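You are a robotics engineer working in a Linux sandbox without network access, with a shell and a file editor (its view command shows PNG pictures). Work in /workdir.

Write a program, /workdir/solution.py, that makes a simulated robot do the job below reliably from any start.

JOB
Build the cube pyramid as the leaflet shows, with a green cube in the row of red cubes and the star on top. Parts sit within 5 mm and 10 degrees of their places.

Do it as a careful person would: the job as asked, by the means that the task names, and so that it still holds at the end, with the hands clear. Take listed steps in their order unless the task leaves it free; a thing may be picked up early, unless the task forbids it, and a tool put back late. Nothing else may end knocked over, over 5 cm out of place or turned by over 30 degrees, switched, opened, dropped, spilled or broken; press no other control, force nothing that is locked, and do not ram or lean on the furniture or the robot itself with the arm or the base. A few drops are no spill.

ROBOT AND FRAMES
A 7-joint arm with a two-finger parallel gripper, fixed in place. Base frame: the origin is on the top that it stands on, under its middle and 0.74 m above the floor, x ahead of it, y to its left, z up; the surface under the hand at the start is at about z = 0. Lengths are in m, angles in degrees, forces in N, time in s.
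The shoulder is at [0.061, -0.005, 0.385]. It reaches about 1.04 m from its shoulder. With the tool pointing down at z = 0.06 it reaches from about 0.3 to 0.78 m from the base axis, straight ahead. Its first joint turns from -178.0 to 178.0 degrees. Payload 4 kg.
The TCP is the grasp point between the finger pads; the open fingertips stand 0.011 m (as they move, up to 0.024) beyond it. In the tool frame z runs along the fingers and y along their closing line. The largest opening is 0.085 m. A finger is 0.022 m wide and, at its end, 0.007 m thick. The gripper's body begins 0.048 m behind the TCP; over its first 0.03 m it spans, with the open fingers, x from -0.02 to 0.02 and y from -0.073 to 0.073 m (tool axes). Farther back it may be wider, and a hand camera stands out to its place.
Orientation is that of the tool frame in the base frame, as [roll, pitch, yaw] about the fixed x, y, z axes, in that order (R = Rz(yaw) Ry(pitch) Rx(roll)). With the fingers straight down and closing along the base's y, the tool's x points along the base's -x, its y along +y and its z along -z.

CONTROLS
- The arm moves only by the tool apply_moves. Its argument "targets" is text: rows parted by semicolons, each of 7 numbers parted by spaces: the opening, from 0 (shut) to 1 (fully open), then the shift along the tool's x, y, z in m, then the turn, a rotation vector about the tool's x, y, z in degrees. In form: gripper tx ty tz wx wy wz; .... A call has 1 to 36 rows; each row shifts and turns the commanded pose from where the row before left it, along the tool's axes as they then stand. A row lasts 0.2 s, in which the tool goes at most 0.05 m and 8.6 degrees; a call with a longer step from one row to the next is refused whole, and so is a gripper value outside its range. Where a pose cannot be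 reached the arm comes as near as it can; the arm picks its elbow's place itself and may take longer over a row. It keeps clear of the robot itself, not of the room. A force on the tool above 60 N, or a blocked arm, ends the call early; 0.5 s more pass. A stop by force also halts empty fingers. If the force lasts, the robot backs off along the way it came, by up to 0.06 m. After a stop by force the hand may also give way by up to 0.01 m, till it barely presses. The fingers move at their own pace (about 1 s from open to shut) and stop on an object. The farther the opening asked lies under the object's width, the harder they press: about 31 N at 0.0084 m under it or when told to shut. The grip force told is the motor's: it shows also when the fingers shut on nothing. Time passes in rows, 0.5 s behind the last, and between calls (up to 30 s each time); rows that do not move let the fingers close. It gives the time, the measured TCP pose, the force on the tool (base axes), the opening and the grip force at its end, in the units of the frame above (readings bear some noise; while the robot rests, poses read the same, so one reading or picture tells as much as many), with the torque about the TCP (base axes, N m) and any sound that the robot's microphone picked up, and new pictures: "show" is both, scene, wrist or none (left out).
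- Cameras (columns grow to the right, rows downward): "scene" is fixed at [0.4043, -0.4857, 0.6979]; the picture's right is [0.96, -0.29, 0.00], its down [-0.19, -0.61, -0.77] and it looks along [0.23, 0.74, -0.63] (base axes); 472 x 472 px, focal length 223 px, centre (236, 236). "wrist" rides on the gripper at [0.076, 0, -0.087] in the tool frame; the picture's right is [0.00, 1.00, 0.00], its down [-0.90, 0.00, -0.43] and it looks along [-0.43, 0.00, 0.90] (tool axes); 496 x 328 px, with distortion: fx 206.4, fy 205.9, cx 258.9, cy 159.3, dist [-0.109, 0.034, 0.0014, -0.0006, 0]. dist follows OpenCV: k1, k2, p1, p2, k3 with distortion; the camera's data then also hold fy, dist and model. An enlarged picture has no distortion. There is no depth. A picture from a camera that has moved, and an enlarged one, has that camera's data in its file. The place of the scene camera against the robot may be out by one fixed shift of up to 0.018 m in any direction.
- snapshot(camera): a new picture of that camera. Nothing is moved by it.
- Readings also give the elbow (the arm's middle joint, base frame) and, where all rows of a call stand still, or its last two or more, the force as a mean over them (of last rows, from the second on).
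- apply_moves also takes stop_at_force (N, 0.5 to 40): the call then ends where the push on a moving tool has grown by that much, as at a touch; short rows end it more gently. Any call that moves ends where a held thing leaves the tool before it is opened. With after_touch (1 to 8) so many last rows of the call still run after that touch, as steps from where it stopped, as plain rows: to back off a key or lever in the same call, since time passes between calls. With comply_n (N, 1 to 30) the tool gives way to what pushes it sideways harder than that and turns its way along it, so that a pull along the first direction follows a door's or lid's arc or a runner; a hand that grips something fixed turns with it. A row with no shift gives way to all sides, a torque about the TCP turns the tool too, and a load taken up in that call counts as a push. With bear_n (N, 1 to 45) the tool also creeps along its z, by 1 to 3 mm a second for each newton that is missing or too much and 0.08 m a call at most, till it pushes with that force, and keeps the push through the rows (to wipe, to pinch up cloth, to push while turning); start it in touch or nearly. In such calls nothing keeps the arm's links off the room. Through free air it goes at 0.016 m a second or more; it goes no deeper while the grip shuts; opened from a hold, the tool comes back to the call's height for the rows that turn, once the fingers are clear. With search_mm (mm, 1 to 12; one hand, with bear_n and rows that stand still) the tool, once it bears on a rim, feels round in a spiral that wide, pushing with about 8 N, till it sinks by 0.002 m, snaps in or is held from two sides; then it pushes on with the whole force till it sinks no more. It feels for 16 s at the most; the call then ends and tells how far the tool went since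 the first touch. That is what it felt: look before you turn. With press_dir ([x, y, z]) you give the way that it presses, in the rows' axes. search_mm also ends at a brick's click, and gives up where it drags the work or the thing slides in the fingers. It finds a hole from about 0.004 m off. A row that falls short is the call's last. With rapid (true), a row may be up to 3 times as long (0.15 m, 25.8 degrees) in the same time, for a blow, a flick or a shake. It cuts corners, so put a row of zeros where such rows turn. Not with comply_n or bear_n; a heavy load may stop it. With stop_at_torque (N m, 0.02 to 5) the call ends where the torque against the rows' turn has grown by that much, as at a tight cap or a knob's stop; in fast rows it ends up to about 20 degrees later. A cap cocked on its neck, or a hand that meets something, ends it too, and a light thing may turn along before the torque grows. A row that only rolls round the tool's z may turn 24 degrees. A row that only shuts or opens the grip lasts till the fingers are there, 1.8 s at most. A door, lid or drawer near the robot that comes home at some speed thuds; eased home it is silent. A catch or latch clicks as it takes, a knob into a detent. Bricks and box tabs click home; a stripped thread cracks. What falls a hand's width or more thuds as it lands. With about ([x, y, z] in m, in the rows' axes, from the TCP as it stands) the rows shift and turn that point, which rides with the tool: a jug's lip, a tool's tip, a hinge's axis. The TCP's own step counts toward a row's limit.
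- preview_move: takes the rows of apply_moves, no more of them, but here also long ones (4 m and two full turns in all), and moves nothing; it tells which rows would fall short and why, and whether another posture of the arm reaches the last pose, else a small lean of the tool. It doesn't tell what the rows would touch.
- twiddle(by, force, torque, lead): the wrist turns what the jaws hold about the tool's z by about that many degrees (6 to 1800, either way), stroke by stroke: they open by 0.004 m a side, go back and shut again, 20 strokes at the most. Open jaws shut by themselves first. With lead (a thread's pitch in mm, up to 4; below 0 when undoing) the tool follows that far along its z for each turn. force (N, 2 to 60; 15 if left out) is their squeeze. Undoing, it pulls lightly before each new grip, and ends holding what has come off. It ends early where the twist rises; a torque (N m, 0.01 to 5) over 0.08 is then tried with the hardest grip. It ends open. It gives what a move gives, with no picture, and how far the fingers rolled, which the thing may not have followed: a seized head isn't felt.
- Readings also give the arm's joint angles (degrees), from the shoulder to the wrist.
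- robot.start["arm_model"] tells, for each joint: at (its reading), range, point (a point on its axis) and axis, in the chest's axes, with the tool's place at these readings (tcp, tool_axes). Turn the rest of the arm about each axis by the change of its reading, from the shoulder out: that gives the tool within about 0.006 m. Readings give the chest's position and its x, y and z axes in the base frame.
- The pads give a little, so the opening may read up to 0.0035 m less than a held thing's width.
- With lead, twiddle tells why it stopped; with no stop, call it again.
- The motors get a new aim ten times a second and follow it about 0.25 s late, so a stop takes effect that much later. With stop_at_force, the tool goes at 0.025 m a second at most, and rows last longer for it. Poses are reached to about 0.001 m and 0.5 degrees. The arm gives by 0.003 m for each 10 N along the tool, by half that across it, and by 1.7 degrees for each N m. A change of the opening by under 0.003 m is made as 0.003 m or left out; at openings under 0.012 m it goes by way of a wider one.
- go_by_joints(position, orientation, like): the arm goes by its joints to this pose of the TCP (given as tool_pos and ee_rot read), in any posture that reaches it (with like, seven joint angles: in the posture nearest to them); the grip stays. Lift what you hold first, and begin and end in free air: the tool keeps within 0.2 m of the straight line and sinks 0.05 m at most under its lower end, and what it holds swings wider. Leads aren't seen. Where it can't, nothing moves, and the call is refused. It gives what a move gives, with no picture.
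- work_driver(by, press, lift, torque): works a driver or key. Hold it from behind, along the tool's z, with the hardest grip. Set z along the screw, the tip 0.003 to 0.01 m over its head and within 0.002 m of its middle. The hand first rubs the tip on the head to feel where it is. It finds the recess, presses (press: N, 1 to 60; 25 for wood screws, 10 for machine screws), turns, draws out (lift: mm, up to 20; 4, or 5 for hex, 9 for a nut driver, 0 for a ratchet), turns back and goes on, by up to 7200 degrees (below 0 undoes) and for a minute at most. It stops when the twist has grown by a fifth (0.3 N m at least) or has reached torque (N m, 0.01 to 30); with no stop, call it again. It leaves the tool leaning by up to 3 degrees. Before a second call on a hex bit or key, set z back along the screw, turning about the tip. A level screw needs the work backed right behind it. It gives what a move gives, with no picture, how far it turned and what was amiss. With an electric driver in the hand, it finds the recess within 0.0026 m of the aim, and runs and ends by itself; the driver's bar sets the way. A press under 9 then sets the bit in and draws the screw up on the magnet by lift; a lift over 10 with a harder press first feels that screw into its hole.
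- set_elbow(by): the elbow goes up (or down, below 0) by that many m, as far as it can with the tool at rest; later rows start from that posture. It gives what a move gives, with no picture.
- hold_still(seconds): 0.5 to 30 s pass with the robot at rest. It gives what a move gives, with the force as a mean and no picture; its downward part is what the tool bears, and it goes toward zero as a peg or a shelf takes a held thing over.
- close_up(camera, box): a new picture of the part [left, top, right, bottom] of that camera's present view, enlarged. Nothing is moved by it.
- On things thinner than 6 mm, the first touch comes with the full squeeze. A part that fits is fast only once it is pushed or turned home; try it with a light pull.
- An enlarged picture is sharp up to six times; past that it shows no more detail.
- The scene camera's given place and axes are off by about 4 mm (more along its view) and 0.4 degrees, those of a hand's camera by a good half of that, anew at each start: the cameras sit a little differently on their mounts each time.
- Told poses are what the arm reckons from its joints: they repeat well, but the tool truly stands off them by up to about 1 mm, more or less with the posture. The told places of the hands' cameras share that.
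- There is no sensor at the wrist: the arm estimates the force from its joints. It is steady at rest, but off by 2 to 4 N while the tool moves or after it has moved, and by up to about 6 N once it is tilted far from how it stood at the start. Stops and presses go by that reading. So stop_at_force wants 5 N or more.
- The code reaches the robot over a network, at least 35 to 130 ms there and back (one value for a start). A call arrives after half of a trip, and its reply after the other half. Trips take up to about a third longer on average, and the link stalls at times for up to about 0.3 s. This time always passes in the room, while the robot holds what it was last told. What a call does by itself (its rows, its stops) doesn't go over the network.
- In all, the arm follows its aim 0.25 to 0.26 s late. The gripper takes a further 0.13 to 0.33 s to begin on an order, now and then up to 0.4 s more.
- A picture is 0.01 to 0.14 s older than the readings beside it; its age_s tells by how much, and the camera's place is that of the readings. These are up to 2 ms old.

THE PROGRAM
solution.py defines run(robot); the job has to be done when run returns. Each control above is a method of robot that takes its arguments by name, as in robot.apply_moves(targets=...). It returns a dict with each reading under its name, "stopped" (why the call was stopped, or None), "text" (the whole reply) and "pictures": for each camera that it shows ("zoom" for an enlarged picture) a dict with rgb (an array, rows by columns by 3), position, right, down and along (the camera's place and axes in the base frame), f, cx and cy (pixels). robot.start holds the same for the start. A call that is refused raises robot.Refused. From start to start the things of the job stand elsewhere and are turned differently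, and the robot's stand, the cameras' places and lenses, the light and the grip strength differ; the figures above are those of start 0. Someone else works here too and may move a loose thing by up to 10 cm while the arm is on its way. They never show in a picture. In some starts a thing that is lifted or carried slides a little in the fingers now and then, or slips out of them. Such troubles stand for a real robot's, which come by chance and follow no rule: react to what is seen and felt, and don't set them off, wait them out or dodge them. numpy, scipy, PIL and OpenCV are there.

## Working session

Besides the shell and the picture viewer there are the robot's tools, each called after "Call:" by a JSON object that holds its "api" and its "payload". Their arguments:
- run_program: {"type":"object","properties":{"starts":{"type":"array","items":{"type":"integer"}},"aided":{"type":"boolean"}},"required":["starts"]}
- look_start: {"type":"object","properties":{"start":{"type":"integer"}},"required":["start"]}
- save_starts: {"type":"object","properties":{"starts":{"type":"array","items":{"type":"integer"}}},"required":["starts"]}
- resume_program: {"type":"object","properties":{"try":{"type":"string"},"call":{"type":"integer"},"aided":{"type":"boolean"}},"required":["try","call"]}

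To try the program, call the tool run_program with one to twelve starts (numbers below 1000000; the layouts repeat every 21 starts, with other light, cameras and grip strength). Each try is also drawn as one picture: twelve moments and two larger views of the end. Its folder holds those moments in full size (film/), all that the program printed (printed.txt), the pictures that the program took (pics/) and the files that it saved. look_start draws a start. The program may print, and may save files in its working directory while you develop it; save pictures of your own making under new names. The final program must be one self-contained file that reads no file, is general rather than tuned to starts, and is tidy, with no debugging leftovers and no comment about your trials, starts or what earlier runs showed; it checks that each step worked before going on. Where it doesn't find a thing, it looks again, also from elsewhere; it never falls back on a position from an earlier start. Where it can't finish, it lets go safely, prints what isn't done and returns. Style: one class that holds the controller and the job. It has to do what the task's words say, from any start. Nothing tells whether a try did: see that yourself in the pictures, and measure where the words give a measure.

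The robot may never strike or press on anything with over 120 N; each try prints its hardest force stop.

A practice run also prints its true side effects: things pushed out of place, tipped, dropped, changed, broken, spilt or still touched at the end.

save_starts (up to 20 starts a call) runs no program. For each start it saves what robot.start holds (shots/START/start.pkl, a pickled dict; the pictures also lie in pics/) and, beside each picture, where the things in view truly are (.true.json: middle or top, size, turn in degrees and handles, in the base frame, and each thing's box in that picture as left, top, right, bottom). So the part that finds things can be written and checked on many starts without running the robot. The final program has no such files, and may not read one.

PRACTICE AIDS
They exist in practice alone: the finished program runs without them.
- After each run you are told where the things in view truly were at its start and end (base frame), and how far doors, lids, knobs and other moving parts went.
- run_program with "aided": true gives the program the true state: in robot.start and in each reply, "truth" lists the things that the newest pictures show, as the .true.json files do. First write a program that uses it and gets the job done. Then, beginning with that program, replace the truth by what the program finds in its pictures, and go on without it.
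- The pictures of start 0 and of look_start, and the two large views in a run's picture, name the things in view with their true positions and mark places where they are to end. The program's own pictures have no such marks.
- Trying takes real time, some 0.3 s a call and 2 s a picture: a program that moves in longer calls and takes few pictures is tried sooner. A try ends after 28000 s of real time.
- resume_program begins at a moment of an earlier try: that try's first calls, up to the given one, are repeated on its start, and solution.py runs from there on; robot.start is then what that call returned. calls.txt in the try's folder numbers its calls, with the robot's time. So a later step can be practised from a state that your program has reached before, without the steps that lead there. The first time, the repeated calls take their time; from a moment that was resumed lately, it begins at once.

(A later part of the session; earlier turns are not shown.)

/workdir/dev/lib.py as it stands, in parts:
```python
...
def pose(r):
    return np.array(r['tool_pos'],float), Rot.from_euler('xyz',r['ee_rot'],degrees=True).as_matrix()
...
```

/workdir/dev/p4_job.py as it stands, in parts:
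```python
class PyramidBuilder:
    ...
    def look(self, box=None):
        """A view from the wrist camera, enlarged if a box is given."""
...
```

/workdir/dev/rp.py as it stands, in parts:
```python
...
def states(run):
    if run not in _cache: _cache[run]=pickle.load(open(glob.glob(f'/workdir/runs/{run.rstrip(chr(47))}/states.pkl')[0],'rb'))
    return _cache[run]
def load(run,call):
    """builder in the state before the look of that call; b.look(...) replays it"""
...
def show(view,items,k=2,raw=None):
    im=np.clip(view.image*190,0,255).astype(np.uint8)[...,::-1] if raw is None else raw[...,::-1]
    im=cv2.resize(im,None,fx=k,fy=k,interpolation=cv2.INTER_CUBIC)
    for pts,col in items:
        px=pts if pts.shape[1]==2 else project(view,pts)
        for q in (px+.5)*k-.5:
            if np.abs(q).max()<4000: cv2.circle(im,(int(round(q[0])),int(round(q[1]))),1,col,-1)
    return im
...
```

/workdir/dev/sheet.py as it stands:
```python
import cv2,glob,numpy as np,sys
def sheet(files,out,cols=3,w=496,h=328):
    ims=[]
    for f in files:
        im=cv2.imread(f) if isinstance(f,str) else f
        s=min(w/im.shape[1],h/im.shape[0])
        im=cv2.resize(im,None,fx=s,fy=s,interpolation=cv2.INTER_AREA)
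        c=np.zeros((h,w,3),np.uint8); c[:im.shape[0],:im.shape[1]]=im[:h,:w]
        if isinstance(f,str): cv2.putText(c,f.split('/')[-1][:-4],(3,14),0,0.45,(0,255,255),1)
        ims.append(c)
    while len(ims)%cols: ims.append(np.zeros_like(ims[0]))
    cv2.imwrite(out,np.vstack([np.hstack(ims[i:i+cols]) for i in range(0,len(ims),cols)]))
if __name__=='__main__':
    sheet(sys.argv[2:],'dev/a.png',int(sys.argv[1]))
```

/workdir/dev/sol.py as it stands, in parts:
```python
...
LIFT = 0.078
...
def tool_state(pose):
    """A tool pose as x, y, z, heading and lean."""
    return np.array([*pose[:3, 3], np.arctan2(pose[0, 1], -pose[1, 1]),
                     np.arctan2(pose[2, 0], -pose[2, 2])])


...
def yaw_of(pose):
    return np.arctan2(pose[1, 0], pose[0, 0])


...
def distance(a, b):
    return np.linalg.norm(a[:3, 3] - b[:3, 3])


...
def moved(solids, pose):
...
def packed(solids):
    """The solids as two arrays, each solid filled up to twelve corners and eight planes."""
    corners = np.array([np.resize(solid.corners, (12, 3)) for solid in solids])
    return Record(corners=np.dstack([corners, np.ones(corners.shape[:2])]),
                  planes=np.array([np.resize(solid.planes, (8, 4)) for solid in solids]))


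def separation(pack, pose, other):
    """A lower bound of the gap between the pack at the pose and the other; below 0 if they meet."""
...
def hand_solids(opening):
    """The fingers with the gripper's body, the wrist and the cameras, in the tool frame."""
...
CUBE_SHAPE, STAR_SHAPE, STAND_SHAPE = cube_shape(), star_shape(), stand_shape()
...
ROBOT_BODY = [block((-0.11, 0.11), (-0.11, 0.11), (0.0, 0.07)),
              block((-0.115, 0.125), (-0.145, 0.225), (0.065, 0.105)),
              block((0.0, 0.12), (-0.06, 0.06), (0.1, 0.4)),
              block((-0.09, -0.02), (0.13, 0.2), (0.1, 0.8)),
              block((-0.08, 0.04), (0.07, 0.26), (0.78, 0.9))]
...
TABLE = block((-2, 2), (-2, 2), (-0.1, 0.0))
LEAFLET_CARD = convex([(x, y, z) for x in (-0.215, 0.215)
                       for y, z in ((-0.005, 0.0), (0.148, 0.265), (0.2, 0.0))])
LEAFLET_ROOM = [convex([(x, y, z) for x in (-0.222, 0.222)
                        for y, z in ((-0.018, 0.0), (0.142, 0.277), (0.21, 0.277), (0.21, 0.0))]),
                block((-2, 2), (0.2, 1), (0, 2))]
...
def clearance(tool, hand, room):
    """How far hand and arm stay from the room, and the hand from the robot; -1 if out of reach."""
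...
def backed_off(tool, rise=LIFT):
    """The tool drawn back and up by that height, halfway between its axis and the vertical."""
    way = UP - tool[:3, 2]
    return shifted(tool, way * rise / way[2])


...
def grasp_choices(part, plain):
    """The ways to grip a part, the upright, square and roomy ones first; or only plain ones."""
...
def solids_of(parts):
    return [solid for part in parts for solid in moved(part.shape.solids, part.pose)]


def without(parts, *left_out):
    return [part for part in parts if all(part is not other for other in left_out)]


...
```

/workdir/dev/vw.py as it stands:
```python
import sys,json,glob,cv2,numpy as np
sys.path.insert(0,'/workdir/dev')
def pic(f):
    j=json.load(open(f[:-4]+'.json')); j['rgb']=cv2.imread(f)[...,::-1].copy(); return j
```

```bash
cd /workdir/dev; sed -n 420,660p p4_job.py; cat tail.py; cat rp.py; cat summ.sh
```

```text
            if not has_room(grasp.tool, grasp.opening, room):
                continue
            grasp.grip = grip_of(grasp)
            if slot:
                usable = self.seat_for(slot, part, grasp) is not None
            else:
                upright = part.shape.rests[0] @ np.linalg.inv(grasp.grip)
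                usable = upright[2, 2] < -0.2 and separation(packed(hand_solids(grasp.opening)), upright, table) > 0.002
            if usable:
                return grasp
        return None

    def choose(self, slot):
        """The part to pick next, and the slot if it can go there directly.

        Parts that lie amiss on the stand come first, then those that are hard to grip.
        """
        loose = sorted(self.loose_parts(), key=lambda part: distance(part.pose, self.stand))
        awkward = self.parts_amiss()[:1] or list(filter(self.is_awkward, loose))
        wanted = [part for part in loose if suits(part, slot)]
        if not wanted and not awkward:
            raise RuntimeError(f"no part is found for the {slot.name}")
        in_the_way = sorted(loose, key=lambda part: distance(part.pose, (awkward or wanted)[0].pose))
        for parts in awkward, wanted, in_the_way:
            for goal, part in itertools.product((slot, None), parts):
                if (goal is None or suits(part, slot)) and self.plan_grasp(part, goal):
                    return part, goal
        raise RuntimeError("no part can be gripped")

    # Handling

    def pick(self, part, slot):
        """Go to the part, look at it again and lift it; nothing is gripped if it has gone."""
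        for attempt in range(4):
            grasp = self.plan_grasp(part, slot)
            if grasp is None:
                raise RuntimeError("there is no room to grip the part")
            standoff = backed_off(grasp.tool)
            self.opening = grasp.opening
            if attempt and distance(standoff, self.aim) < 0.012 and angle_between(standoff, self.aim) < 0.2:
                break
            self.travel(standoff)
            self.observe(self.look())
            part = next((other for other in self.loose_parts()
                         if suits(other, part) and distance(other.pose, part.pose) < 0.02), None)
            if part is None:
                return
        else:
            raise RuntimeError("the part does not stay in place")
        self.move(standoff)
        if abs(self.width - self.opening) > 0.004:
            self.set_opening(grasp.opening)
        self.feel_toward(grasp.tool)
        if distance(self.tool, grasp.tool) < 0.003:
            self.set_opening(0.0)
            if abs(self.width - grasp.hold.width) < 0.0035:
                grasp.tool = make_pose(self.tool[:3, 3], grasp.tool[:3, :3])
                part.grip = part.gripped = grip_of(grasp)
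                part.hold, part.slid = grasp.hold, False
                self.held, self.parts = part, without(self.parts, part)
            else:
                self.set_opening(grasp.opening)
        self.move(standoff)
        if not self.held:
            self.observe(self.look())
            raise RuntimeError("the grip failed")

    def tool_for(self, pose, rise=0.0):
        """The tool pose that holds the part that high above a pose."""
        return shifted(pose, rise * UP) @ np.linalg.inv(self.held.grip)

    def lower(self, pose, rise):
        """Take the held part straight down to that height above the pose; tells if it got there."""
        level = self.tool_for(pose, rise)[2, 3]
        self.feel_toward(shifted(self.aim, (level - self.tool[2, 3]) * UP))
        return self.tool[2, 3] < level + 0.0022

    def let_go(self):
        """Open the fingers, draw back and see where the part stands."""
        part, self.held = self.held, None
        part.pose, part.span = righted(part.shape, self.tool @ part.grip), 0.25
        self.parts.append(part)
        self.set_opening(min(part.hold.width + RELEASE, FULL_OPENING))
        self.move(backed_off(self.aim))
        self.observe(self.look())

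    def set_down(self):
        """Stand the held part on a free spot of the table."""
        spot = self.free_spot()
        self.travel(backed_off(self.tool_for(spot)))
        self.observe(self.look())
        if any(distance(other.pose, spot) < 0.055 for other in self.parts):
            raise RuntimeError("the spot on the table is taken")
        self.look(HELD_BOX)
        goal = self.tool_for(spot)
        self.move(backed_off(goal))
        self.feel_toward(goal)
        if self.tool[2, 3] > goal[2, 3] + 0.025:
            self.move(backed_off(goal))
            raise RuntimeError("the part met something above the table")
        self.let_go()

    def spaced(self, slot, seat, gap):
        """The seat's place in the room, that far from its neighbours and the tray's ends.

        The cubes in the tray close up toward its ends, which leaves room for the middle one.
        """
        if slot.shape is STAR_SHAPE:
            top, pose = slot.rests_on[0].part.pose, self.stand @ seat
            return flat_pose(*top[:2, 3], pose[2, 3], yaw_of(pose) + wrap(yaw_of(top) - yaw_of(pose), np.pi / 2))
        low, high = np.array([-1, 1]) * (TRAY_INNER[0] - CUBE / 2) - seat[0, 3]
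        for part in self.parts:
            along, across, up = self.in_stand(part.pose[:3, 3]) - seat[:3, 3]
            if abs(up) < CUBE / 3 and abs(across) < CUBE / 2:
                low, high = (max(low, along + CUBE), high) if along < 0 else (low, min(high, along - CUBE))
        if high - low < -0.002 or low > 0.004 or high < -0.004:
            raise RuntimeError(f"the place of the {slot.name} is not free")
        wish = 0.0 if slot.rests_on else 0.001 * np.sign(seat[0, 3])
        shift = np.clip(wish, low + gap, high - gap) if high - low > 2 * gap else (low + high) / 2
        return self.stand @ shifted(seat, shift * X)

    def look_at_seat(self, slot):
        """See the held part, the stand and the parts around the slot in one picture."""
        view = self.look(HELD_BOX)
        if not slot.rests_on:
            self.sight_stand(view)
        self.observe(view)
        if not all(below.part for below in slot.rests_on):
            raise RuntimeError(f"the {slot.name} has no sound base")

    def insert(self, slot, seat, start, end, nudges):
        """Line the held part up at one height over its seat and lower it to the other."""
        for nudge in nudges:
            self.look_at_seat(slot)
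            entry = shifted(self.spaced(slot, seat, 0.003), turn("z", tool_state(self.aim)[3])[:, :2] @ nudge / 1000)
            self.settle(self.tool_for(entry, start), 0.0003 + 0.008 * start)
            if self.lower(entry, end):
                return
            self.move(shifted(self.aim, (self.tool_for(entry, start)[2, 3] - self.aim[2, 3]) * UP))
        raise RuntimeError(f"the {slot.name} does not go into its place")

    def place(self, slot, seat):
        """Bring the held part in from the side, line it up over its seat and lower it."""
        is_cube = slot.shape is CUBE_SHAPE
        hover = 0.015 + (CUBE if is_cube else slot.lip)
        side = np.sign(self.in_stand(self.aim[:3, 3])[1]) * Y
        self.travel(self.tool_for(self.stand @ shifted(seat, 0.06 * side), hover))
        self.look_at_seat(slot)
        if self.seat_for(slot, self.held, self.held) is None:
            return
        self.move(self.tool_for(self.spaced(slot, seat, 0.003), hover))
        self.insert(slot, seat, hover, slot.lip + 0.003, GAP_NUDGES)
        if slot.lip:
            self.insert(slot, seat, slot.lip + 0.003, slot.lip - 0.004, TRAY_NUDGES if is_cube else SOCKET_NUDGES)
        goal = self.spaced(slot, seat, 0.001 if slot.rests_on else 0.0003)
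        if is_cube:
            self.settle(self.tool_for(goal, 0.0025), 0.0007)
        self.lower(goal, -0.001)
        self.let_go()

    # The job

    def fill(self, slot):
        """One step toward filling the slot."""
        if self.held:
            ready = suits(self.held, slot) and not self.parts_amiss()
            seat = self.seat_for(slot, self.held, self.held) if ready else None
            if seat is None:
                self.set_down()
            else:
                self.place(slot, seat)
            return
        if self.missing() > self.lost or not any(suits(part, slot) for part in self.loose_parts()):
            self.search()
        slot = self.open_slots()[0] if self.open_slots() else None
        if slot:
            self.pick(*self.choose(slot))

    def open_slots(self):
        return [slot for slot in self.slots if not slot.part]

    def inspect(self):
        """Take the hand clear of the pyramid and look at it once more, from the side."""
        for across in (-0.11, 0.11):
            tool = tool_pose(carry(self.stand, np.array([0, across, 0.37])), tool_state(self.aim)[3])
            if clearance(tool, self.hand(), self.room(self.parts)) > 0.03:
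                self.travel(tool)
                break
        self.observe(self.look())

    def withdraw(self):
        """Draw the hand back from whatever it stands close to."""
        if distance(self.aim, self.tool) > 0.004:
            self.aim = self.tool
        if self.aim[2, 3] < 0.09 or (self.stand is not None and self.over_tray(self.aim[:3, 3])):
            self.move(backed_off(self.aim, 0.05))

    def attempt(self, *steps):
        """Take the steps in turn; tells whether all of them worked."""
        try:
            for step in steps:
                step()
        except (RuntimeError, self.robot.Refused) as trouble:
            print(f"Setback: {trouble}.")
            return False
        return True

    def advance(self):
        """Do what is next."""
        if not self.spots:
            self.survey()
        else:
            self.fill(self.open_slots()[0])
        if not self.open_slots():
            self.inspect()

    def run(self):
        setbacks = 0
        for _ in range(MOST_STEPS):
            if not self.attempt(self.advance):
                setbacks += 1
                self.attempt(self.withdraw)
            if not self.open_slots():
                print("The pyramid stands, with the star on top.")
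                return
            if setbacks > MOST_SETBACKS:
                break
        for _ in range(3):
            if self.held and not self.attempt(self.set_down):
                self.attempt(self.withdraw)
        print("Not done:", ", ".join(slot.name for slot in self.open_slots()))


def run(robot):
    PyramidBuilder(robot).run()


# ---- development logging
import pickle as _pickle, time as _time
_LOG = open("log.txt", "w", buffering=1)
_S = Record(calls=0, time=0.0, states=[])
def _log(*a): print(f"[{_S.calls} {_S.time:.0f}s]", *a, file=_LOG)
def _mm(v): return (np.asarray(v) * 1e3).round(1).tolist()
def _dg(v): return np.degrees(v).round(1).tolist()
def _ps(p): return f"{_mm(p[:3,3])} yaw {_dg(yaw_of(p))} tilt {_dg(np.arccos(min(1,p[2,2])))}"
def _pn(p): return f"{COLOUR_NAMES[p.colour]}{'*' if p.shape is STAR_SHAPE else ''}@{_ps(p.pose)}"
class _Proxy:
    def __init__(s, r): s.r = r; s.start = r.start; s.Refused = r.Refused
    def __getattr__(s, name):
        def call(**k):
            _S.calls += 1
            out = getattr(s.r, name)(**k)
            _S.time = out.get("time", _S.time); _S.last = out
            if name == "preview_move" and "would fall short" in out: _log("PREVIEW", out["would fall short"][:200])
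            if name == "set_elbow": _log("set_elbow", out["joint angles"])
            if out.get("stopped"): _log("STOPPED", out["stopped"][:150], out.get("contact_force"))
            if out.get("sound"): _log("SOUND", out["sound"])
            return out
        return call
def _wrap(name, before=None, after=None):
    old = getattr(PyramidBuilder, name)
    def new(self, *a, **k):
        token = before(self, *a, **k) if before else None
        try: out = old(self, *a, **k)
        except RuntimeError as e:
            if not getattr(e, "logged", 0): _log("TROUBLE in", name, e); e.logged = 1
            raise
        if after: after(self, out, token, *a, **k)
        return out
    setattr(PyramidBuilder, name, new)
def _plain(p): return dict(colour=p.colour, star=p.shape is STAR_SHAPE, pose=p.pose, span=p.span, grip=getattr(p, "grip", None), gripped=getattr(p, "gripped", None), slid=getattr(p, "slid", False), hold=next((i for i, h in enumerate(p.shape.holds) if h is getattr(p, "hold", None)), 0))
def _snap(self, *a):
    _S.states.append(dict(call=_S.calls + 1, mount=self.mount, doubt=self.doubt.copy(), stand=self.stand, leaflet=self.leaflet, tool=self.tool, width=self.width, parts=[_plain(p) for p in self.parts], held=self.held and _plain(self.held)))
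    _pickle.dump(_S.states, open("states.pkl", "wb"))
_wrap("look", _snap)
_wrap("follow", None, lambda s, o, t, poses, **k: _log(" move", len(poses), "F" if k else "", _mm(s.tool[:3, 3]), _dg(tool_state(s.tool)[3:]), "err", _mm(s.tool[:3, 3] - poses[-1][:3, 3]), "j", np.degrees(s.joints).round().astype(int).tolist(), "w", round(s.width * 1e3, 1), "f", _S.last.get("contact_force")))
_wrap("travel")
def _cal(s): return f"mount {_mm((np.linalg.inv(_S.m0) @ s.mount)[:3, 3])} {_mm(cv2.Rodrigues((np.linalg.inv(_S.m0) @ s.mount)[:3, :3].copy())[0].ravel())} stand {_mm(s.stand[:2, 3])} {round(np.degrees(yaw_of(s.stand)), 2)}"
_wrap("fuse", None, lambda s, o, t, view, fit, spread, pose=None: pose is None and _log("  rim", round(fit.share, 2), fit.count, _cal(s)))
_wrap("calibrate", None, lambda s, o, t, h: _log("CAL", _cal(s), "leaflet", _ps(s.leaflet)))
def _obs(s, o, old, view):
    for p, pose in old:
        if not any(p is q for q in s.parts): _log("  GONE", _pn(p))
        elif distance(p.pose, pose) > 0.004: _log("  MOVED", _pn(p), _mm(distance(p.pose, pose)))
    new = [p for p in s.parts if not any(p is q for q, _ in old)]
    if len(new) > 8: _log("  NEW", len(new))
    else:
        for p in new: _log("  NEW", _pn(p))
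_wrap("observe", lambda s, v: [(p, p.pose) for p in s.parts], _obs)
_best_fit = best_fit
def best_fit(*a):
    _S.fit = _best_fit(*a); return _S.fit
def _gr(s, o, old, view, big):
    d = s.held.grip[:3, 3]
    _log("  grip", _mm(d), "change", _mm(d - old[:3, 3]), np.degrees(cv2.Rodrigues(s.held.grip[:3, :3] @ old[:3, :3].T)[0].ravel()).round(1), "share", round(_S.fit.share, 2), _S.fit.count, "free", _mm((np.linalg.inv(s.tool) @ _S.fit.pose)[:3, 3]), _dg(angle_between(s.tool @ s.held.grip, _S.fit.pose)), "SLID" if s.held.slid else "")
_wrap("measure_grip", lambda s, v, big: s.held.grip, _gr)
_wrap("pick", lambda s, p, slot: _log("PICK", _pn(p), "for", slot and slot.name))
_wrap("place", lambda s, slot, seat: _log("PLACE", slot.name))
_wrap("set_down", lambda s: _log("SET DOWN"))
_wrap("choose")
_wrap("search", lambda s: s.missing() and _log("SEARCH missing", s.missing()))
def _low(s, o, t, pose, rise):
    q = np.linalg.inv(pose) @ s.tool @ s.held.grip
    _log("  lower", "ok" if o else "JAM", "to", _mm(rise), "at", _mm((s.tool @ s.held.grip)[:3, 3] - pose[:3, 3]), "in stand", _mm(s.in_stand((s.tool @ s.held.grip)[:3, 3])), "f", _S.last.get("contact_force"), _S.last.get("ft_torque"))
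_wrap("lower", None, _low)
def _lg(s, o, p, *a):
    q = np.linalg.inv(s.stand) @ p.pose
    _log("  RELEASED", "seen" if any(p is x for x in s.parts) else "NOT SEEN", _mm(q[:3, 3]), _dg(wrap(yaw_of(q), np.pi / 2)), "tilt", _dg(np.arccos(min(1, q[2, 2]))), "span", round(p.span, 2), "filled", sum(bool(x.part) for x in s.slots))
_wrap("let_go", lambda s, *a: s.held, _lg)
def run(robot):
    b = PyramidBuilder(_Proxy(robot))
    t = _time.time(); _S.m0 = b.mount
    try: b.run()
    finally:
        _log("END real", round(_time.time() - t), "cpu", round(_time.process_time()))
        if b.stand is not None:
            _log("STAND", *b.stand[:2, 3], yaw_of(b.stand), _cal(b))
            for p in b.parts: _log(" final", _pn(p))
from vw import *
from sol import *
import pickle,sys
from sheet import sheet
class R: pass
def unplain(d):
    if not d: return None
    sh=STAR_SHAPE if d['star'] else CUBE_SHAPE
    return Record(colour=d['colour'],shape=sh,pose=d['pose'],span=d['span'],grip=d['grip'],gripped=d.get('gripped',d['grip']),slid=d.get('slid',False),hold=sh.holds[d['hold']])
_cache={}
def states(run):
    if run not in _cache: _cache[run]=pickle.load(open(glob.glob(f'/workdir/runs/{run.rstrip(chr(47))}/states.pkl')[0],'rb'))
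    return _cache[run]
def load(run,call):
    """builder in the state before the look of that call; b.look(...) replays it"""
    st=next(s for s in states(run) if s['call']==call)
    fs=sorted((f for f in glob.glob(f'/workdir/runs/{run.rstrip(chr(47))}/pics/*.png') if 'scene' not in f),key=lambda f:int(f.split('/')[-1].split('_')[0]))
    f=fs[len(fs)-len(states(run))+[s['call'] for s in states(run)].index(call)]
    r=R(); r.start=dict(tool_pos=[0,0,0],ee_rot=[0,0,0],gripper_width=.085,contact_force=[0,0,0]); r.start['joint angles']=[0]*7
    P=pic(f); r.start['pictures']=dict(wrist=P); r.snapshot=r.close_up=lambda **k: dict(pictures=dict(wrist=P,zoom=P))
    b=PyramidBuilder(r); b.file=f; b.picture=P
    for k in ('mount','stand','leaflet','tool','width'): setattr(b,k,st[k])
    b.doubt=st.get('doubt',b.doubt).copy(); b.aim=b.tool; b.parts=[unplain(p) for p in st['parts']]; b.held=unplain(st['held'])
    if b.stand is not None: b.match_slots()
    return b
def show(view,items,k=2,raw=None):
    im=np.clip(view.image*190,0,255).astype(np.uint8)[...,::-1] if raw is None else raw[...,::-1]
    im=cv2.resize(im,None,fx=k,fy=k,interpolation=cv2.INTER_CUBIC)
    for pts,col in items:
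        px=pts if pts.shape[1]==2 else project(view,pts)
        for q in (px+.5)*k-.5:
            if np.abs(q).max()<4000: cv2.circle(im,(int(round(q[0])),int(round(q[1]))),1,col,-1)
    return im
def vis(view,shape,pose,blockers=[]): return carry(pose,visible_edges(view,shape,pose,blockers)[0])
def overlay(run,call,k=2):
    b=load(run,call); v=b.look(); it=[]
    if b.leaflet is not None:
        b.observe(v)
        it=[(vis(v,STAND_SHAPE,b.stand,solids_of(b.parts)),(255,0,0))]+[(vis(v,p.shape,p.pose,b.scenery()+solids_of(without(b.parts,p))),(255,0,255)) for p in b.parts]
    if b.held:
        v.hand=moved(finger_solids(b.width),b.tool); it.append((vis(v,b.held.shape,b.tool@b.held.grip),(0,255,255)))
    im=show(v,it,k); cv2.putText(im,str(call),(3,16),0,.6,(0,0,0),2); return im
if __name__=='__main__':
    k=float(sys.argv[2]); ims=[overlay(sys.argv[1],int(c),k) for c in sys.argv[3:]]
    sheet(ims,'/workdir/dev/a.png',min(len(ims),int(1650/496/k)),int(496*k),int(330*k))
#!/bin/sh
for d in /workdir/runs/$1_*; do echo "== $(basename $d) $(grep END $d/log.txt | cut -c1-40) slid $(grep -c SLID $d/log.txt) setdown $(grep -c 'SET DOWN' $d/log.txt) gone $(grep -c GONE $d/log.txt) moves $(grep -c ' move' $d/log.txt)"; grep -E "TROUBLE|JAM|PREVIEW|SOUND|NOT SEEN" $d/log.txt | cut -c1-110 | head -${2:-8}; done
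```

```bash
cd /workdir; cat dev/p2_vision.py; ls runs | tail -15; ls runs/016_start17 runs/016_start17/film
```

```text
def edge_points(shape, eye):
    """The shape's edge points as seen from an eye in its frame, and how much each tells.

    A cube's edges are rounded: its outline lies where the line of sight grazes the round, and
    where an edge between two faces shows depends on the light.
    """
    if shape is not CUBE_SHAPE:
        return shape.points, np.ones(len(shape.points))
    outward = np.sign(shape.points) * (np.abs(shape.tangents) < 0.5) / np.sqrt(2)
    grazing = np.cross(shape.tangents, shape.points - eye)
    grazing /= np.linalg.norm(grazing, axis=1, keepdims=True)
    agree = (grazing * outward).sum(1, keepdims=True)
    on_outline = agree ** 2 > 0.45
    normals = np.where(on_outline, grazing * np.sign(agree), outward)
    return shape.points + CUBE_ROUND * (normals - np.sqrt(2) * outward), np.where(on_outline[:, 0], 1, 0.1)


def visible_edges(view, shape, pose, blockers):
    """The edge points that the view shows apart from their neighbours, with tangents and weights."""
    eye = view.pose[:3, 3]
    own, weights = edge_points(shape, carry(np.linalg.inv(pose), eye))
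    points = carry(pose, own)
    pixels = project(view, points)
    seen = np.ones(len(points), bool)
    for step in ((4, 4), (-4, 4), (4, -4), (-4, -4)):
        seen &= values_at(view.valid, pixels + step)
    index = np.flatnonzero(seen)
    index = index[~hidden(points[index], eye, moved(shape.solids, pose), -0.0007)]
    index = index[~hidden(points[index], eye, blockers + view.hand, 0.0015)]
    along = project(view, points[index] + shape.tangents[index] @ pose[:3, :3].T * 1e-3) - pixels[index]
    length = np.linalg.norm(along, axis=1, keepdims=True) + 1e-9
    along /= length
    apart = pixels[index][None] - pixels[index][:, None]
    lengthwise = np.abs((apart * along[:, None]).sum(2))
    crosswise = np.abs(apart[..., 0] * along[:, None, 1] - apart[..., 1] * along[:, None, 0])
    depth = np.linalg.norm(points[index] - eye, axis=1)
    crowded = ((crosswise < 3) & (lengthwise < 3 * length + 1) & (np.abs(along @ along.T) > 0.9)
               & (depth[:, None] - depth[None] > 0.008)).any(1)
    index = index[~crowded & (length[:, 0] > 0.3e-3 * view.f / depth)]
    return own[index], shape.tangents[index], weights[index]


def find_edges(view, points, tangents, reach):
    """The picture's edges within reach pixels across the model's: places, normals, strengths."""
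    pixels = project(view, points)
    along = project(view, points + tangents * 1e-3) - pixels
    along /= np.linalg.norm(along, axis=1, keepdims=True) + 1e-9
    normals = np.c_[-along[:, 1], along[:, 0]]
    steps = np.arange(-np.ceil(2 * reach) - 2, np.ceil(2 * reach) + 3) / 2
    grid = (pixels[:, None, None] + steps[:, None, None] * normals[:, None, None]
            + np.array([-1.5, 0, 1.5])[:, None] * along[:, None, None])
    profile = np.stack([map_coordinates(channel, [grid[..., 1], grid[..., 0]], order=1, mode="nearest")
                        for channel in np.moveaxis(view.image, 2, 0)], -1).mean(2)
    slope = np.linalg.norm(profile[:, 2:] - profile[:, :-2], axis=2)
    before, at, after = slope[:, :-2], slope[:, 1:-1], slope[:, 2:]
    peaks = np.where((at >= before) & (at >= after), at, 0)
    best = (peaks / (1 + (steps[2:-2] / reach) ** 2)).argmax(1)
    pick = (np.arange(len(points)), best)
    bend = np.minimum(before[pick] - 2 * at[pick] + after[pick], -1e-6)
    offsets = steps[2:-2][best] + np.clip(0.25 * (before[pick] - after[pick]) / bend, -0.5, 0.5)
    return pixels + offsets[:, None] * normals, normals, peaks[pick]


def fit_edges(view, shape, pose, spread, reach, blockers):
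    """Fit the shape to the view's edges, from a pose that is good to reach metres.

    The spread tells how far the pose may give along and about its own axes. The result holds
    the pose, the share of the visible edge that was found, and the edge places themselves.
    """
    scale = view.f / distance(view.pose, pose)
    finest = max(1.5, 0.0006 * scale)
    spread, twist, start = np.array(spread), np.zeros(6), pose
    for window in np.geomspace(max(reach * scale, finest), finest, 4):
        points, tangents, weights = visible_edges(view, shape, pose, blockers)
        if len(points) < 8:
            return Record(pose=start, share=0.0, count=0)
        places, normals, strength = find_edges(view, carry(pose, points), tangents @ pose[:3, :3].T, window)
        trust = np.clip((strength - 0.015) / 0.04, 0, 1)
        for _ in range(4):
            world = carry(pose, points)
            local = (world - view.pose[:3, 3]) @ view.pose[:3, :3]
            miss = ((project(view, world) - places) * normals).sum(1)
            slope = np.c_[normals, -(normals * local[:, :2]).sum(1) / local[:, 2]] * view.f / local[:, 2:]
            slope = slope @ view.pose[:3, :3].T @ start[:3, :3]
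            arms = (world - pose[:3, 3]) @ start[:3, :3]
            jacobian = np.c_[slope, np.cross(arms, slope)] * spread
            weight = weights * trust / (1 + (miss / (0.35 * window)) ** 2)
            twist -= np.linalg.solve(jacobian.T @ (jacobian * weight[:, None]) + np.eye(6),
                                     jacobian.T @ (weight * miss) + twist)
            pose = start @ twist_pose(twist * spread)
    found = (np.abs(miss) < 0.6 * finest) & (trust > 0.3)
    return Record(pose=pose, share=np.average(found, weights=weights), count=int(found.sum()),
                  points=points[found], places=places[found], normals=normals[found], weights=weights[found])


def best_fit(view, shape, poses, spread, reach, blockers):
    """The best of the fits from several poses, or the first one that leaves no doubt."""
    fits = []
    for pose in poses:
        fits.append(fit_edges(view, shape, pose, spread, reach, blockers))
        if fits[-1].share > 0.85:
            break
    return max(fits, key=lambda fit: fit.share)


def open_area(view, blockers):
    """The pixels that neither the hand nor any of the blockers covers."""
    eye, along = view.pose[:3, 3], view.pose[:3, 2]
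    ahead = [solid.corners for solid in blockers + view.hand if ((solid.corners - eye) @ along).max() > 0.02]
    covered = cv2.dilate(silhouette(view, ahead).astype(np.uint8), np.ones((5, 5), np.uint8))
    return view.valid & (covered == 0)


def colour_cover(view, shape, pose, colour, blockers):
    """How much of the shape is in sight, and how much of that has the colour."""
    points = carry(pose, shape.core)
    pixels = project(view, points)
    seen = values_at(view.valid, pixels) & ~hidden(points, view.pose[:3, 3], blockers + view.hand, 0.002)
    return seen.mean(), np.count_nonzero(values_at(view.labels, pixels[seen]) == colour) / max(seen.sum(), 1)


def split_in_two(mask):
    """A mask's halves along its longest axis."""
    rows, cols = np.nonzero(mask)
    offsets = np.c_[cols, rows] - middle_of(mask)
    first = offsets @ np.linalg.eigh(offsets.T @ offsets)[1][:, 1] > 0
    half = np.zeros_like(mask)
    half[rows[first], cols[first]] = True
    return half, mask & ~half


def fit_leaflet(views, stand):
    """The foot of the leaflet that stands beside the stand, and the share of its print seen."""
    colours, xs, ups = np.array(LEAFLET_PRINT).T
    marks = np.c_[xs, ups * np.sin(LEAFLET_LEAN), ups * np.cos(LEAFLET_LEAN)]
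    misses = [{colour: cv2.distanceTransform((view.labels != colour).astype(np.uint8), cv2.DIST_L2, 3)
               for colour in COLOUR_NAMES} for view in views]

    def scores(feet):
        cos, sin = np.cos(feet[:, 2:]), np.sin(feet[:, 2:])
        points = np.stack([feet[:, :1] + cos * marks[:, 0] - sin * marks[:, 1],
                           feet[:, 1:2] + sin * marks[:, 0] + cos * marks[:, 1],
                           0 * cos + marks[:, 2]], -1)
        hits = []
        for view, miss in zip(views, misses):
            pixels = project(view, points)
            hits.append([values_at(view.valid, pixels[:, i])
                         / (1 + (values_at(miss[colour], pixels[:, i]) / 3) ** 2)
                         for i, colour in enumerate(colours)])
        return np.mean(hits, axis=(0, 1)), np.max(hits, axis=0).mean(0)

    feet = np.array([(*carry(stand, np.array([x, side * y, 0]))[:2], yaw_of(stand) + (side < 0) * np.pi + yaw)
                     for side in (1, -1) for x in np.arange(-0.2, 0.201, 0.01)
                     for y in np.arange(0.1, 0.401, 0.01) for yaw in np.arange(-0.3, 0.31, 0.06)])
    best = feet[scores(feet)[0].argmax()]
    feet = best + np.array(list(itertools.product(np.linspace(-1, 1, 11), repeat=3))) * (0.012, 0.012, 0.06)
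    score, seen = scores(feet)
    x, y, yaw = feet[score >= 0.99 * score.max()].mean(0)
    return flat_pose(x, y, 0, yaw), seen[score.argmax()]


def spot_stand(view):
    """How well the most stand-like wooden patch within reach matches, and the stand's pose."""
    known = open_area(view, []) & ~np.isin(view.labels, list(COLOUR_NAMES))
    matches = [(0.0, None)]
    for blob in blobs((view.labels == WOOD) & known, 60)[:8]:
        if 0.2 < np.linalg.norm((on_level(view, middle_of(blob), 0.03)[0] - SHOULDER)[:2]) < 0.8:
            matches.append(match_outline(view, STAND_SHAPE, blob, known, [np.eye(4)],
                                         np.radians(np.arange(0, 180, 3))))
    return max(matches, key=lambda match: match[0])


def fit_stand(view, stand):
    """Fit the tray's rim. Its edges lie close together, so the wood's ends decide between fits."""
    def merit(fit):
        ends = np.array([rectangle(TRAY_OUTER[0] + step, 0.01, TRAY_RIM) for step in (-0.0025, 0.0025)])
        inside, outside = values_at(view.labels, project(view, carry(fit.pose, ends))) == WOOD
        return fit.share + 0.2 * np.mean(inside & ~outside)

    for axis in (Y, X, Y, X):
        starts = [stand @ make_pose(0.003 * step * axis) for step in range(-8, 9)]
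        fit = max((fit_edges(view, STAND_SHAPE, start, (0.003, 0.003, 0.002, 0.002, 0.002, 0.03), 0.003, [])
                   for start in starts), key=merit)
        stand = flat_pose(*fit.pose[:2, 3], 0, yaw_of(fit.pose))
    return fit


def edge_misses(view, fit, pose):
    """How far a fit's points, put at the pose, lie from the edges found, in standard errors."""
    pixels = ((project(view, carry(pose, fit.points)) - fit.places) * fit.normals).sum(1)
    return pixels * np.sqrt(fit.weights) * distance(view.pose, pose) / view.f / 0.0006


def kalman_step(misses, covariance):
    """The likeliest values that bring misses(values) to zero, and their new covariance."""
    zero = np.zeros(len(covariance))
    slope = np.array([misses(zero + 1e-5 * step) - misses(zero) for step in np.eye(len(zero))]).T / 1e-5
    gain = np.linalg.solve(slope @ covariance @ slope.T + np.eye(len(slope)), slope @ covariance).T
    return -gain @ misses(zero), covariance - gain @ slope @ covariance
015_start7
015_start8
015_start9
016_start11
016_start12
016_start13
016_start14
016_start15
016_start16
016_start17
016_start18
016_start19
016_start20
016_start23
016_start29
runs/016_start17:
calls.txt
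film
film.png
log.txt
pics
printed.txt
solution.py
states.pkl

runs/016_start17/film:
00_0s.png
01_49s.png
02_86s.png
03_140s.png
04_219s.png
05_310s.png
06_485s.png
07_631s.png
08_789s.png
09_979s.png
10_1145s.png
11_1369s.png
```

```bash
cd /workdir/dev; grep -E "PICK|SET DOWN|TROUBLE|CAL" ../runs/016_start17/log.txt | head -24; cat > t30.py <<'E'
from rp import *
run='016_start17'
S=states(run)
first=[s for s in S if len(s['parts'])>=15][0]
for st in (first,S[-1]):
    b=load(run,st['call'])
    part=min(b.parts,key=lambda p:np.linalg.norm(p.pose[:2,3]-(0.146,0.238)))
    print(st['call'],part.pose[:3,3],np.degrees(yaw_of(part.pose)),'leaflet',b.leaflet[:3,3],np.degrees(yaw_of(b.leaflet)))
    print([ (p.colour,p.pose[:2,3].round(3).tolist()) for p in b.parts if distance(p.pose,part.pose)<0.15])
    names=['table']+['part']*len(solids_of(without(b.parts,part)))+['leaf','wall']+['stand']*3
    solids=[TABLE]+solids_of(without(b.parts,part))+moved(LEAFLET_ROOM,b.leaflet)+moved(STAND_SHAPE.solids,b.stand)
    res=[]
    for g in grasp_choices(part,False):
        hand=packed(hand_solids(g.opening))
        c=[clearance(backed_off(g.tool,r),hand,packed(solids))-0.002-0.05*r for r in np.linspace(0,LIFT,5)]
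        res.append((min(c),g,c))
    res.sort(key=lambda r:-r[0])
    for m,g,c in res[:8]:
        r=np.linspace(0,LIFT,5)[np.argmin(c)]
        t=backed_off(g.tool,r)
        hs=hand_solids(g.opening)
        worst=min(((separation(packed([h]),t,packed([s])),i,n) for i,h in enumerate(hs) for s,n in zip(solids+ROBOT_BODY,names+['R%d'%k for k in range(5)])),key=lambda x:x[0])
        print(round(m*1e3,1),np.degrees(tool_state(g.tool)[3:]).round(),round(g.opening*1e3),np.round(np.array(c)*1e3),worst)
E
python3 t30.py
```

```text
[21 33s] CAL mount [-0.5, 2.1, -1.6] [-0.4, 1.0, 0.3] stand [466.5, 254.3] 45.26 leaflet [355.0, 444.5, 0.0] yaw 47.3 tilt 0.0
[21 33s] PICK red@[565.1, 363.6, 18.0] yaw 60.5 tilt 0.0 for red cube 1 of row 1
[44 69s] PICK red@[540.2, 57.8, 18.0] yaw 32.3 tilt 0.0 for red cube 2 of row 1
[66 101s] PICK red@[470.1, 477.4, 18.0] yaw 61.4 tilt 0.0 for red cube 5 of row 1
[89 132s] PICK red@[554.2, 517.4, 18.0] yaw 73.4 tilt 0.0 for red cube 4 of row 1
[114 168s] PICK green@[562.5, 232.9, 18.0] yaw 63.6 tilt 0.0 for green cube 3 of row 1
[133 198s] PICK green@[492.2, 352.0, 18.0] yaw 51.6 tilt 0.0 for green cube 1 of row 2
[150 228s] PICK yellow@[419.6, 394.6, 18.0] yaw 80.1 tilt 0.0 for yellow cube 2 of row 2
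[168 254s] PICK green@[359.9, 299.4, 18.0] yaw 6.9 tilt 0.0 for green cube 3 of row 2
[186 282s] PICK green@[302.0, 226.6, 18.0] yaw 83.5 tilt 0.0 for green cube 4 of row 2
[204 310s] PICK green@[664.5, 357.6, 18.0] yaw 1.5 tilt 0.0 for green cube 1 of row 3
[221 338s] PICK green@[761.3, 302.2, 18.0] yaw 77.5 tilt 0.0 for green cube 2 of row 3
[239 366s] PICK blue@[430.0, 89.0, 18.0] yaw 7.1 tilt 0.0 for blue cube 3 of row 3
[257 394s] PICK red@[257.5, -82.8, 18.0] yaw 4.6 tilt 0.0 for red cube 1 of row 4
[275 424s] PICK green@[183.0, 143.9, 18.0] yaw -6.1 tilt 0.0 for green cube 2 of row 4
[293 452s] PICK yellow*@[664.9, 256.0, 31.5] yaw 133.3 tilt 0.0 for None
[300 473s] SET DOWN
[309 485s] PICK yellow*@[662.0, 237.7, 31.5] yaw 21.3 tilt 0.0 for None
[316 503s] SET DOWN
[325 513s] PICK yellow*@[661.6, 237.4, 31.5] yaw 20.5 tilt 0.0 for None
[332 531s] SET DOWN
[341 541s] PICK yellow*@[659.8, 236.8, 31.5] yaw 21.3 tilt 0.0 for None
[348 560s] SET DOWN
[357 570s] PICK yellow*@[661.8, 238.4, 31.5] yaw 20.8 tilt 0.0 for None
24 [0.14462545 0.23666664 0.018     ] 5.038335135782548 leaflet [0.35495905 0.44452937 0.        ] 47.29505911176344
[(2, [0.145, 0.237]), (2, [0.183, 0.139])]
-2.5 [-19. -30.] 59 [-3. -1.  3.  7. 11.] (np.float64(-0.0005263106843235721), 2, 'leaf')
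-2.5 [161.  30.] 59 [-3. -1.  3.  7. 11.] (np.float64(-0.0005263106843235721), 4, 'leaf')
-2.6 [ 29. -10.] 69 [-3.  6.  9.  6.  4.] (np.float64(-0.0005744260660037956), 5, 'leaf')
-2.6 [ 29. -10.] 59 [-3.  6.  9.  6.  4.] (np.float64(-0.0005744260660037956), 5, 'leaf')
-3.1 [-19. -25.] 59 [-3. -2.  1.  4.  7.] (np.float64(-0.001073730416948554), 4, 'R1')
-3.1 [161.  25.] 59 [-3. -2.  1.  4.  7.] (np.float64(-0.0010737304169485679), 2, 'R1')
-3.1 [ 21. -10.] 64 [-3.  5.  2. -0. -3.] (np.float64(-0.00114153605851091), 5, 'leaf')
-3.1 [-159.   10.] 64 [-3.  5.  2. -0. -3.] (np.float64(-0.00114153605851091), 5, 'leaf')
789 [0.14528676 0.23864454 0.018     ] 5.310487933529917 leaflet [0.35495905 0.44452937 0.        ] 47.29505911176344
[(2, [0.145, 0.239])]
-2.5 [161.  60.] 69 [-2. -2.  2. 12. 11.] (np.float64(0.00048781606149989054), 6, 'part')
-2.5 [161.  55.] 69 [-3.  4.  5. 13. 29.] (np.float64(-0.0005420443125993303), 4, 'leaf')
-3.0 [161.  60.] 59 [-3. -2.  4. 12. 11.] (np.float64(-0.00098338282727101), 4, 'leaf')
-3.3 [161.  55.] 59 [-3.  6.  6. 13. 29.] (np.float64(-0.0012607201603781412), 4, 'leaf')
-3.3 [ 29. -10.] 69 [-3.  6.  7.  4.  2.] (np.float64(-0.0012819230246967975), 5, 'leaf')
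-3.3 [ 29. -10.] 59 [-3.  6.  7.  4.  2.] (np.float64(-0.0012819230246967975), 5, 'leaf')
-4.0 [161.  25.] 59 [-4. -1.  2.  5.  8.] (np.float64(-0.00198784864958107), 4, 'leaf')
-4.0 [-19. -25.] 59 [-4. -1.  2.  5.  8.] (np.float64(-0.0019878486495811254), 2, 'leaf')
```

View /workdir/runs/016_start17/film/05_310s.png

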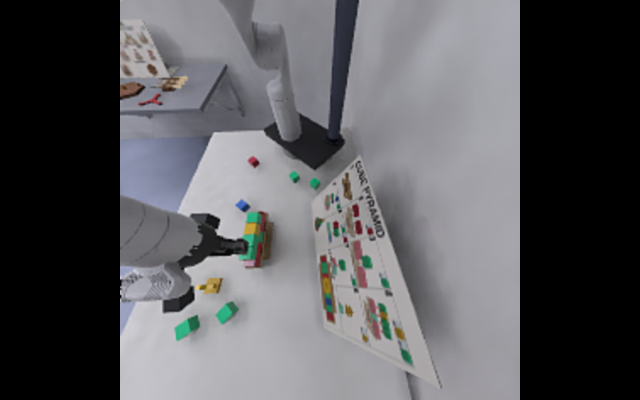

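```bash
cd /workdir/dev; ls ../shots/17 ../shots/17/pics; python3 - <<'E'
import json,glob,pickle
for f in glob.glob('/workdir/shots/17/pics/*scene*.true.json'):
    d=json.load(open(f))
    for t in (d if isinstance(d,list) else d.get('things',d)): print(t)
s=pickle.load(open('/workdir/shots/17/start.pkl','rb'))
print([ (j['at'],j['range']) for j in s['arm_model']['joints']] if 'joints' in s['arm_model'] else s['arm_model'])
E
cat probe.py; ls
```

```text
../shots/17:
pics
start.pkl

../shots/17/pics:
000_scene.json
000_scene.png
000_scene.true.json
000_wrist.json
000_wrist.png
000_wrist.true.json
{'name': 'cube', 'centre': [0.54, 0.058, 0.018], 'size': [0.036, 0.036, 0.036], 'yaw': -148.0, 'tilt': 0, 'foot_top_z': [0.0, 0.036], 'box': [102, 252, 123, 266]}
{'name': 'cube', 'centre': [0.258, -0.08, 0.018], 'size': [0.036, 0.036, 0.036], 'yaw': -84.0, 'tilt': 0, 'foot_top_z': [0.0, 0.036], 'box': [150, 184, 165, 198]}
{'name': 'cube', 'centre': [0.492, 0.352, 0.018], 'size': [0.036, 0.036, 0.036], 'yaw': -38.0, 'tilt': 0, 'foot_top_z': [0.0, 0.036], 'box': [170, 304, 186, 320]}
{'name': 'cube', 'centre': [0.472, 0.478, 0.018], 'size': [0.036, 0.036, 0.036], 'yaw': 62.0, 'tilt': 0, 'foot_top_z': [0.0, 0.036], 'box': [204, 330, 222, 350]}
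{'name': 'cube', 'centre': [0.567, 0.364, 0.018], 'size': [0.036, 0.036, 0.036], 'yaw': -29.0, 'tilt': 0, 'foot_top_z': [0.0, 0.036], 'box': [150, 327, 170, 348]}
{'name': 'cube', 'centre': [0.184, 0.141, 0.018], 'size': [0.036, 0.036, 0.036], 'yaw': 84.0, 'tilt': 0, 'foot_top_z': [0.0, 0.036], 'box': [199, 202, 213, 217]}
{'name': 'cube', 'centre': [0.42, 0.394, 0.018], 'size': [0.036, 0.036, 0.036], 'yaw': 81.0, 'tilt': 0, 'foot_top_z': [0.0, 0.036], 'box': [197, 293, 215, 312]}
{'name': 'cube', 'centre': [0.563, 0.233, 0.018], 'size': [0.036, 0.036, 0.036], 'yaw': 64.0, 'tilt': 0, 'foot_top_z': [0.0, 0.036], 'box': [125, 293, 145, 310]}
{'name': 'cube', 'centre': [0.762, 0.303, 0.018], 'size': [0.036, 0.036, 0.036], 'yaw': -102.0, 'tilt': 0, 'foot_top_z': [0.0, 0.036], 'box': [64, 372, 95, 403]}
{'name': 'cube', 'centre': [0.665, 0.358, 0.018], 'size': [0.036, 0.036, 0.036], 'yaw': -88.0, 'tilt': 0, 'foot_top_z': [0.0, 0.036], 'box': [112, 355, 140, 383]}
{'name': 'cube', 'centre': [0.146, 0.238, 0.018], 'size': [0.036, 0.036, 0.036], 'yaw': -85.0, 'tilt': 0, 'foot_top_z': [0.0, 0.036], 'box': [224, 209, 237, 224]}
{'name': 'cube', 'centre': [0.431, 0.089, 0.018], 'size': [0.036, 0.036, 0.036], 'yaw': -83.0, 'tilt': 0, 'foot_top_z': [0.0, 0.036], 'box': [136, 235, 154, 251]}
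{'name': 'cube', 'centre': [0.554, 0.517, 0.018], 'size': [0.036, 0.036, 0.036], 'yaw': 73.0, 'tilt': 0, 'foot_top_z': [0.0, 0.036], 'box': [189, 367, 211, 397]}
{'name': 'cube', 'centre': [0.361, 0.299, 0.018], 'size': [0.036, 0.036, 0.036], 'yaw': -84.0, 'tilt': 0, 'foot_top_z': [0.0, 0.036], 'box': [191, 259, 208, 276]}
{'name': 'cube', 'centre': [0.303, 0.227, 0.018], 'size': [0.036, 0.036, 0.036], 'yaw': 83.0, 'tilt': 0, 'foot_top_z': [0.0, 0.036], 'box': [190, 234, 206, 250]}
{'name': 'star topper', 'centre': [0.666, 0.257, 0.032], 'size': [0.053, 0.043, 0.063], 'yaw': 133.0, 'tilt': 0, 'foot_top_z': [0.0, 0.063], 'box': [89, 328, 121, 347]}
{'at': [79.72, 15.24, -5.56, 110.11, 1.79, 54.78, 93.92], 'range': [[-175.0, 175.0], [-126.0, 126.0], [-175.0, 175.0], [2.0, 145.0], [-175.0, 175.0], [-117.0, 117.0], [-175.0, 175.0]], 'point': [[0.06, 0.0, -0.1283], [0.0653, -0.001, 0.0], [0.0814, 0.0523, 0.203], [0.0849, 0.1073, 0.4062], [0.0901, 0.2776, 0.286], [0.0958, 0.3639, 0.2248], [0.0956, 0.3638, 0.0574]], 'axis': [[0.0, 0.0, 1.0], [-0.9839, 0.1785, 0.0], [-0.0469, -0.2586, -0.9648], [-0.996, 0.0856, 0.0255], [-0.0553, -0.8146, 0.5773], [-0.9977, 0.0677, -0.0001], [0.0, 0.0007, 1.0]], 'slides': [False, False, False, False, False, False, False], 'tcp': [0.0956, 0.3637, -0.0847], 'tool_axes': [[-1.0, -0.0007, 0.0], [-0.0007, 1.0, -0.0007], [0.0, -0.0007, -1.0]]}

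def run(robot):
    np.set_printoptions(suppress=True,linewidth=200,precision=2)
    b=PyramidBuilder(robot)
    goal=tool_pose((.46,.05,.3),0.)
    b.follow(steps_between(b.aim,goal,.04,.12))
    def err(r,g): 
        p=pose_from(r); return np.r_[(p[:3,3]-g[:3,3])*1e3,Rotation.from_matrix(p[:3,:3]@g[:3,:3].T).as_rotvec()*1e3]
    def go(poses,**k):
        r=robot.apply_moves(targets=row_text([b.aim,*poses],FULL_OPENING),**k); b.aim=poses[-1]; return r
    r=robot.close_up(camera='wrist',box=HELD_BOX); print(list(r))
    for d in ((0,0,-.08),(0,.06,0),(0,0,.08),(0.05,-.06,0)):
        g=shifted(b.aim,np.array(d)); r=go(steps_between(b.aim,g,.025,.1)); print('move',d,err(r,g))
        r=robot.snapshot(camera='wrist')
        if 'tool_pos' in r: print(' snap',err(r,g))
        P=r['pictures']['wrist']; print(' cam',(np.array(P['position'])-carry(g,np.array([.0757,0,-.087])))*1e3)
        for i in range(2): r=go([g]); print(' still',err(r,g))
        r=robot.hold_still(seconds=2); print(' hold',err(r,g))
        r=robot.snapshot(camera='wrist'); P=r['pictures']['wrist']; print(' cam',(np.array(P['position'])-carry(g,np.array([.0757,0,-.087])))*1e3)
    g0=b.aim
    for ax in (X,Y):
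        for i in list(range(1,7))+list(range(5,-1,-1)):
            r=go([shifted(g0,ax*.0003*i)]); print('step',ax,round(.3*i,1),err(r,g0))
    for ax in (X,Y):
        for i in (0,1,2,3,-1,-2):
            g=shifted(g0,ax*.0003*i)
            r=go([shifted(g,.004*UP),shifted(g,.004*UP),shifted(g,.002*UP),g]); print('hop',ax,round(.3*i,1),err(r,g0))
a.png
b.png
ba.py
ba2.py
ba3.py
ba4.py
ba5.py
build.sh
c1.py
col.py
dev
dist.py
leaf.npy
leafT.npy
lib.py
m_scene_0.png
m_scene_12.png
m_scene_18.png
m_scene_6.png
m_wrist_0.png
m_wrist_18.png
m_wrist_9.png
meas.py
mont.py
o4.txt
old
p1_head.py
p2_vision.py
p3_arm.py
p4_job.py
probe.py
rp.py
runs
sheet.py
shots
sol.py
summ.sh
t1.py
t10.py
t11.py
t12.py
t2.py
t20.py
t21.py
t22.py
t23.py
t24.py
t25.py
t26.py
t27.py
t28.py
t3.py
t30.py
t4.py
t5.py
t6.py
t7.py
t8.py
t9.py
tail.py
vw.py
x0.npy
```

```bash
cd /workdir/dev; cat > t31.py <<'E'
from rp import *
run='016_start17'
S=states(run)
print([(s['call'],s['tool'][:3,3].round(2).tolist()) for s in S if s['call']<12 or 255<s['call']<285])
def edges(solid):
    pts=[]
    c=solid.corners
    for a,b in itertools.combinations(c,2):
        on=[(np.abs(solid.planes@np.r_[p,1])<1e-4) for p in (a,b)]
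        if (on[0]&on[1]).sum()>=2: pts+=list(np.linspace(a,b,60))
    return np.array(pts)
ims=[]
for c in map(int,sys.argv[1:]):
    b=load(run,c); v=b.look()
    if b.leaflet is None:
        b2=load(run,S[-1]['call']); b.leaflet=b2.leaflet; v.pose=v.tool@b2.mount
    def front(p): return p[((p-v.pose[:3,3])@v.pose[:3,2])>0.03]
    it=[(front(edges(ROBOT_BODY[1])),(0,0,255)),(front(edges(moved([LEAFLET_CARD],b.leaflet)[0])),(255,0,0))]
    ims.append(show(v,it,1.5))
if ims: sheet(ims,'/workdir/dev/a.png',2,819,540)
E
python3 t31.py
```

```text
[(2, [0.1, 0.36, 0.3]), (6, [0.47, 0.25, 0.42]), (9, [0.47, 0.25, 0.42]), (257, [0.49, 0.28, 0.22]), (260, [0.27, -0.08, 0.11]), (267, [0.5, 0.2, 0.23]), (269, [0.46, 0.24, 0.23]), (275, [0.46, 0.25, 0.26]), (278, [0.2, 0.14, 0.11])]
```

```bash
cd /workdir/dev; python3 t31.py 2 6 9 278 >/dev/null
```

```text
(no output)
```

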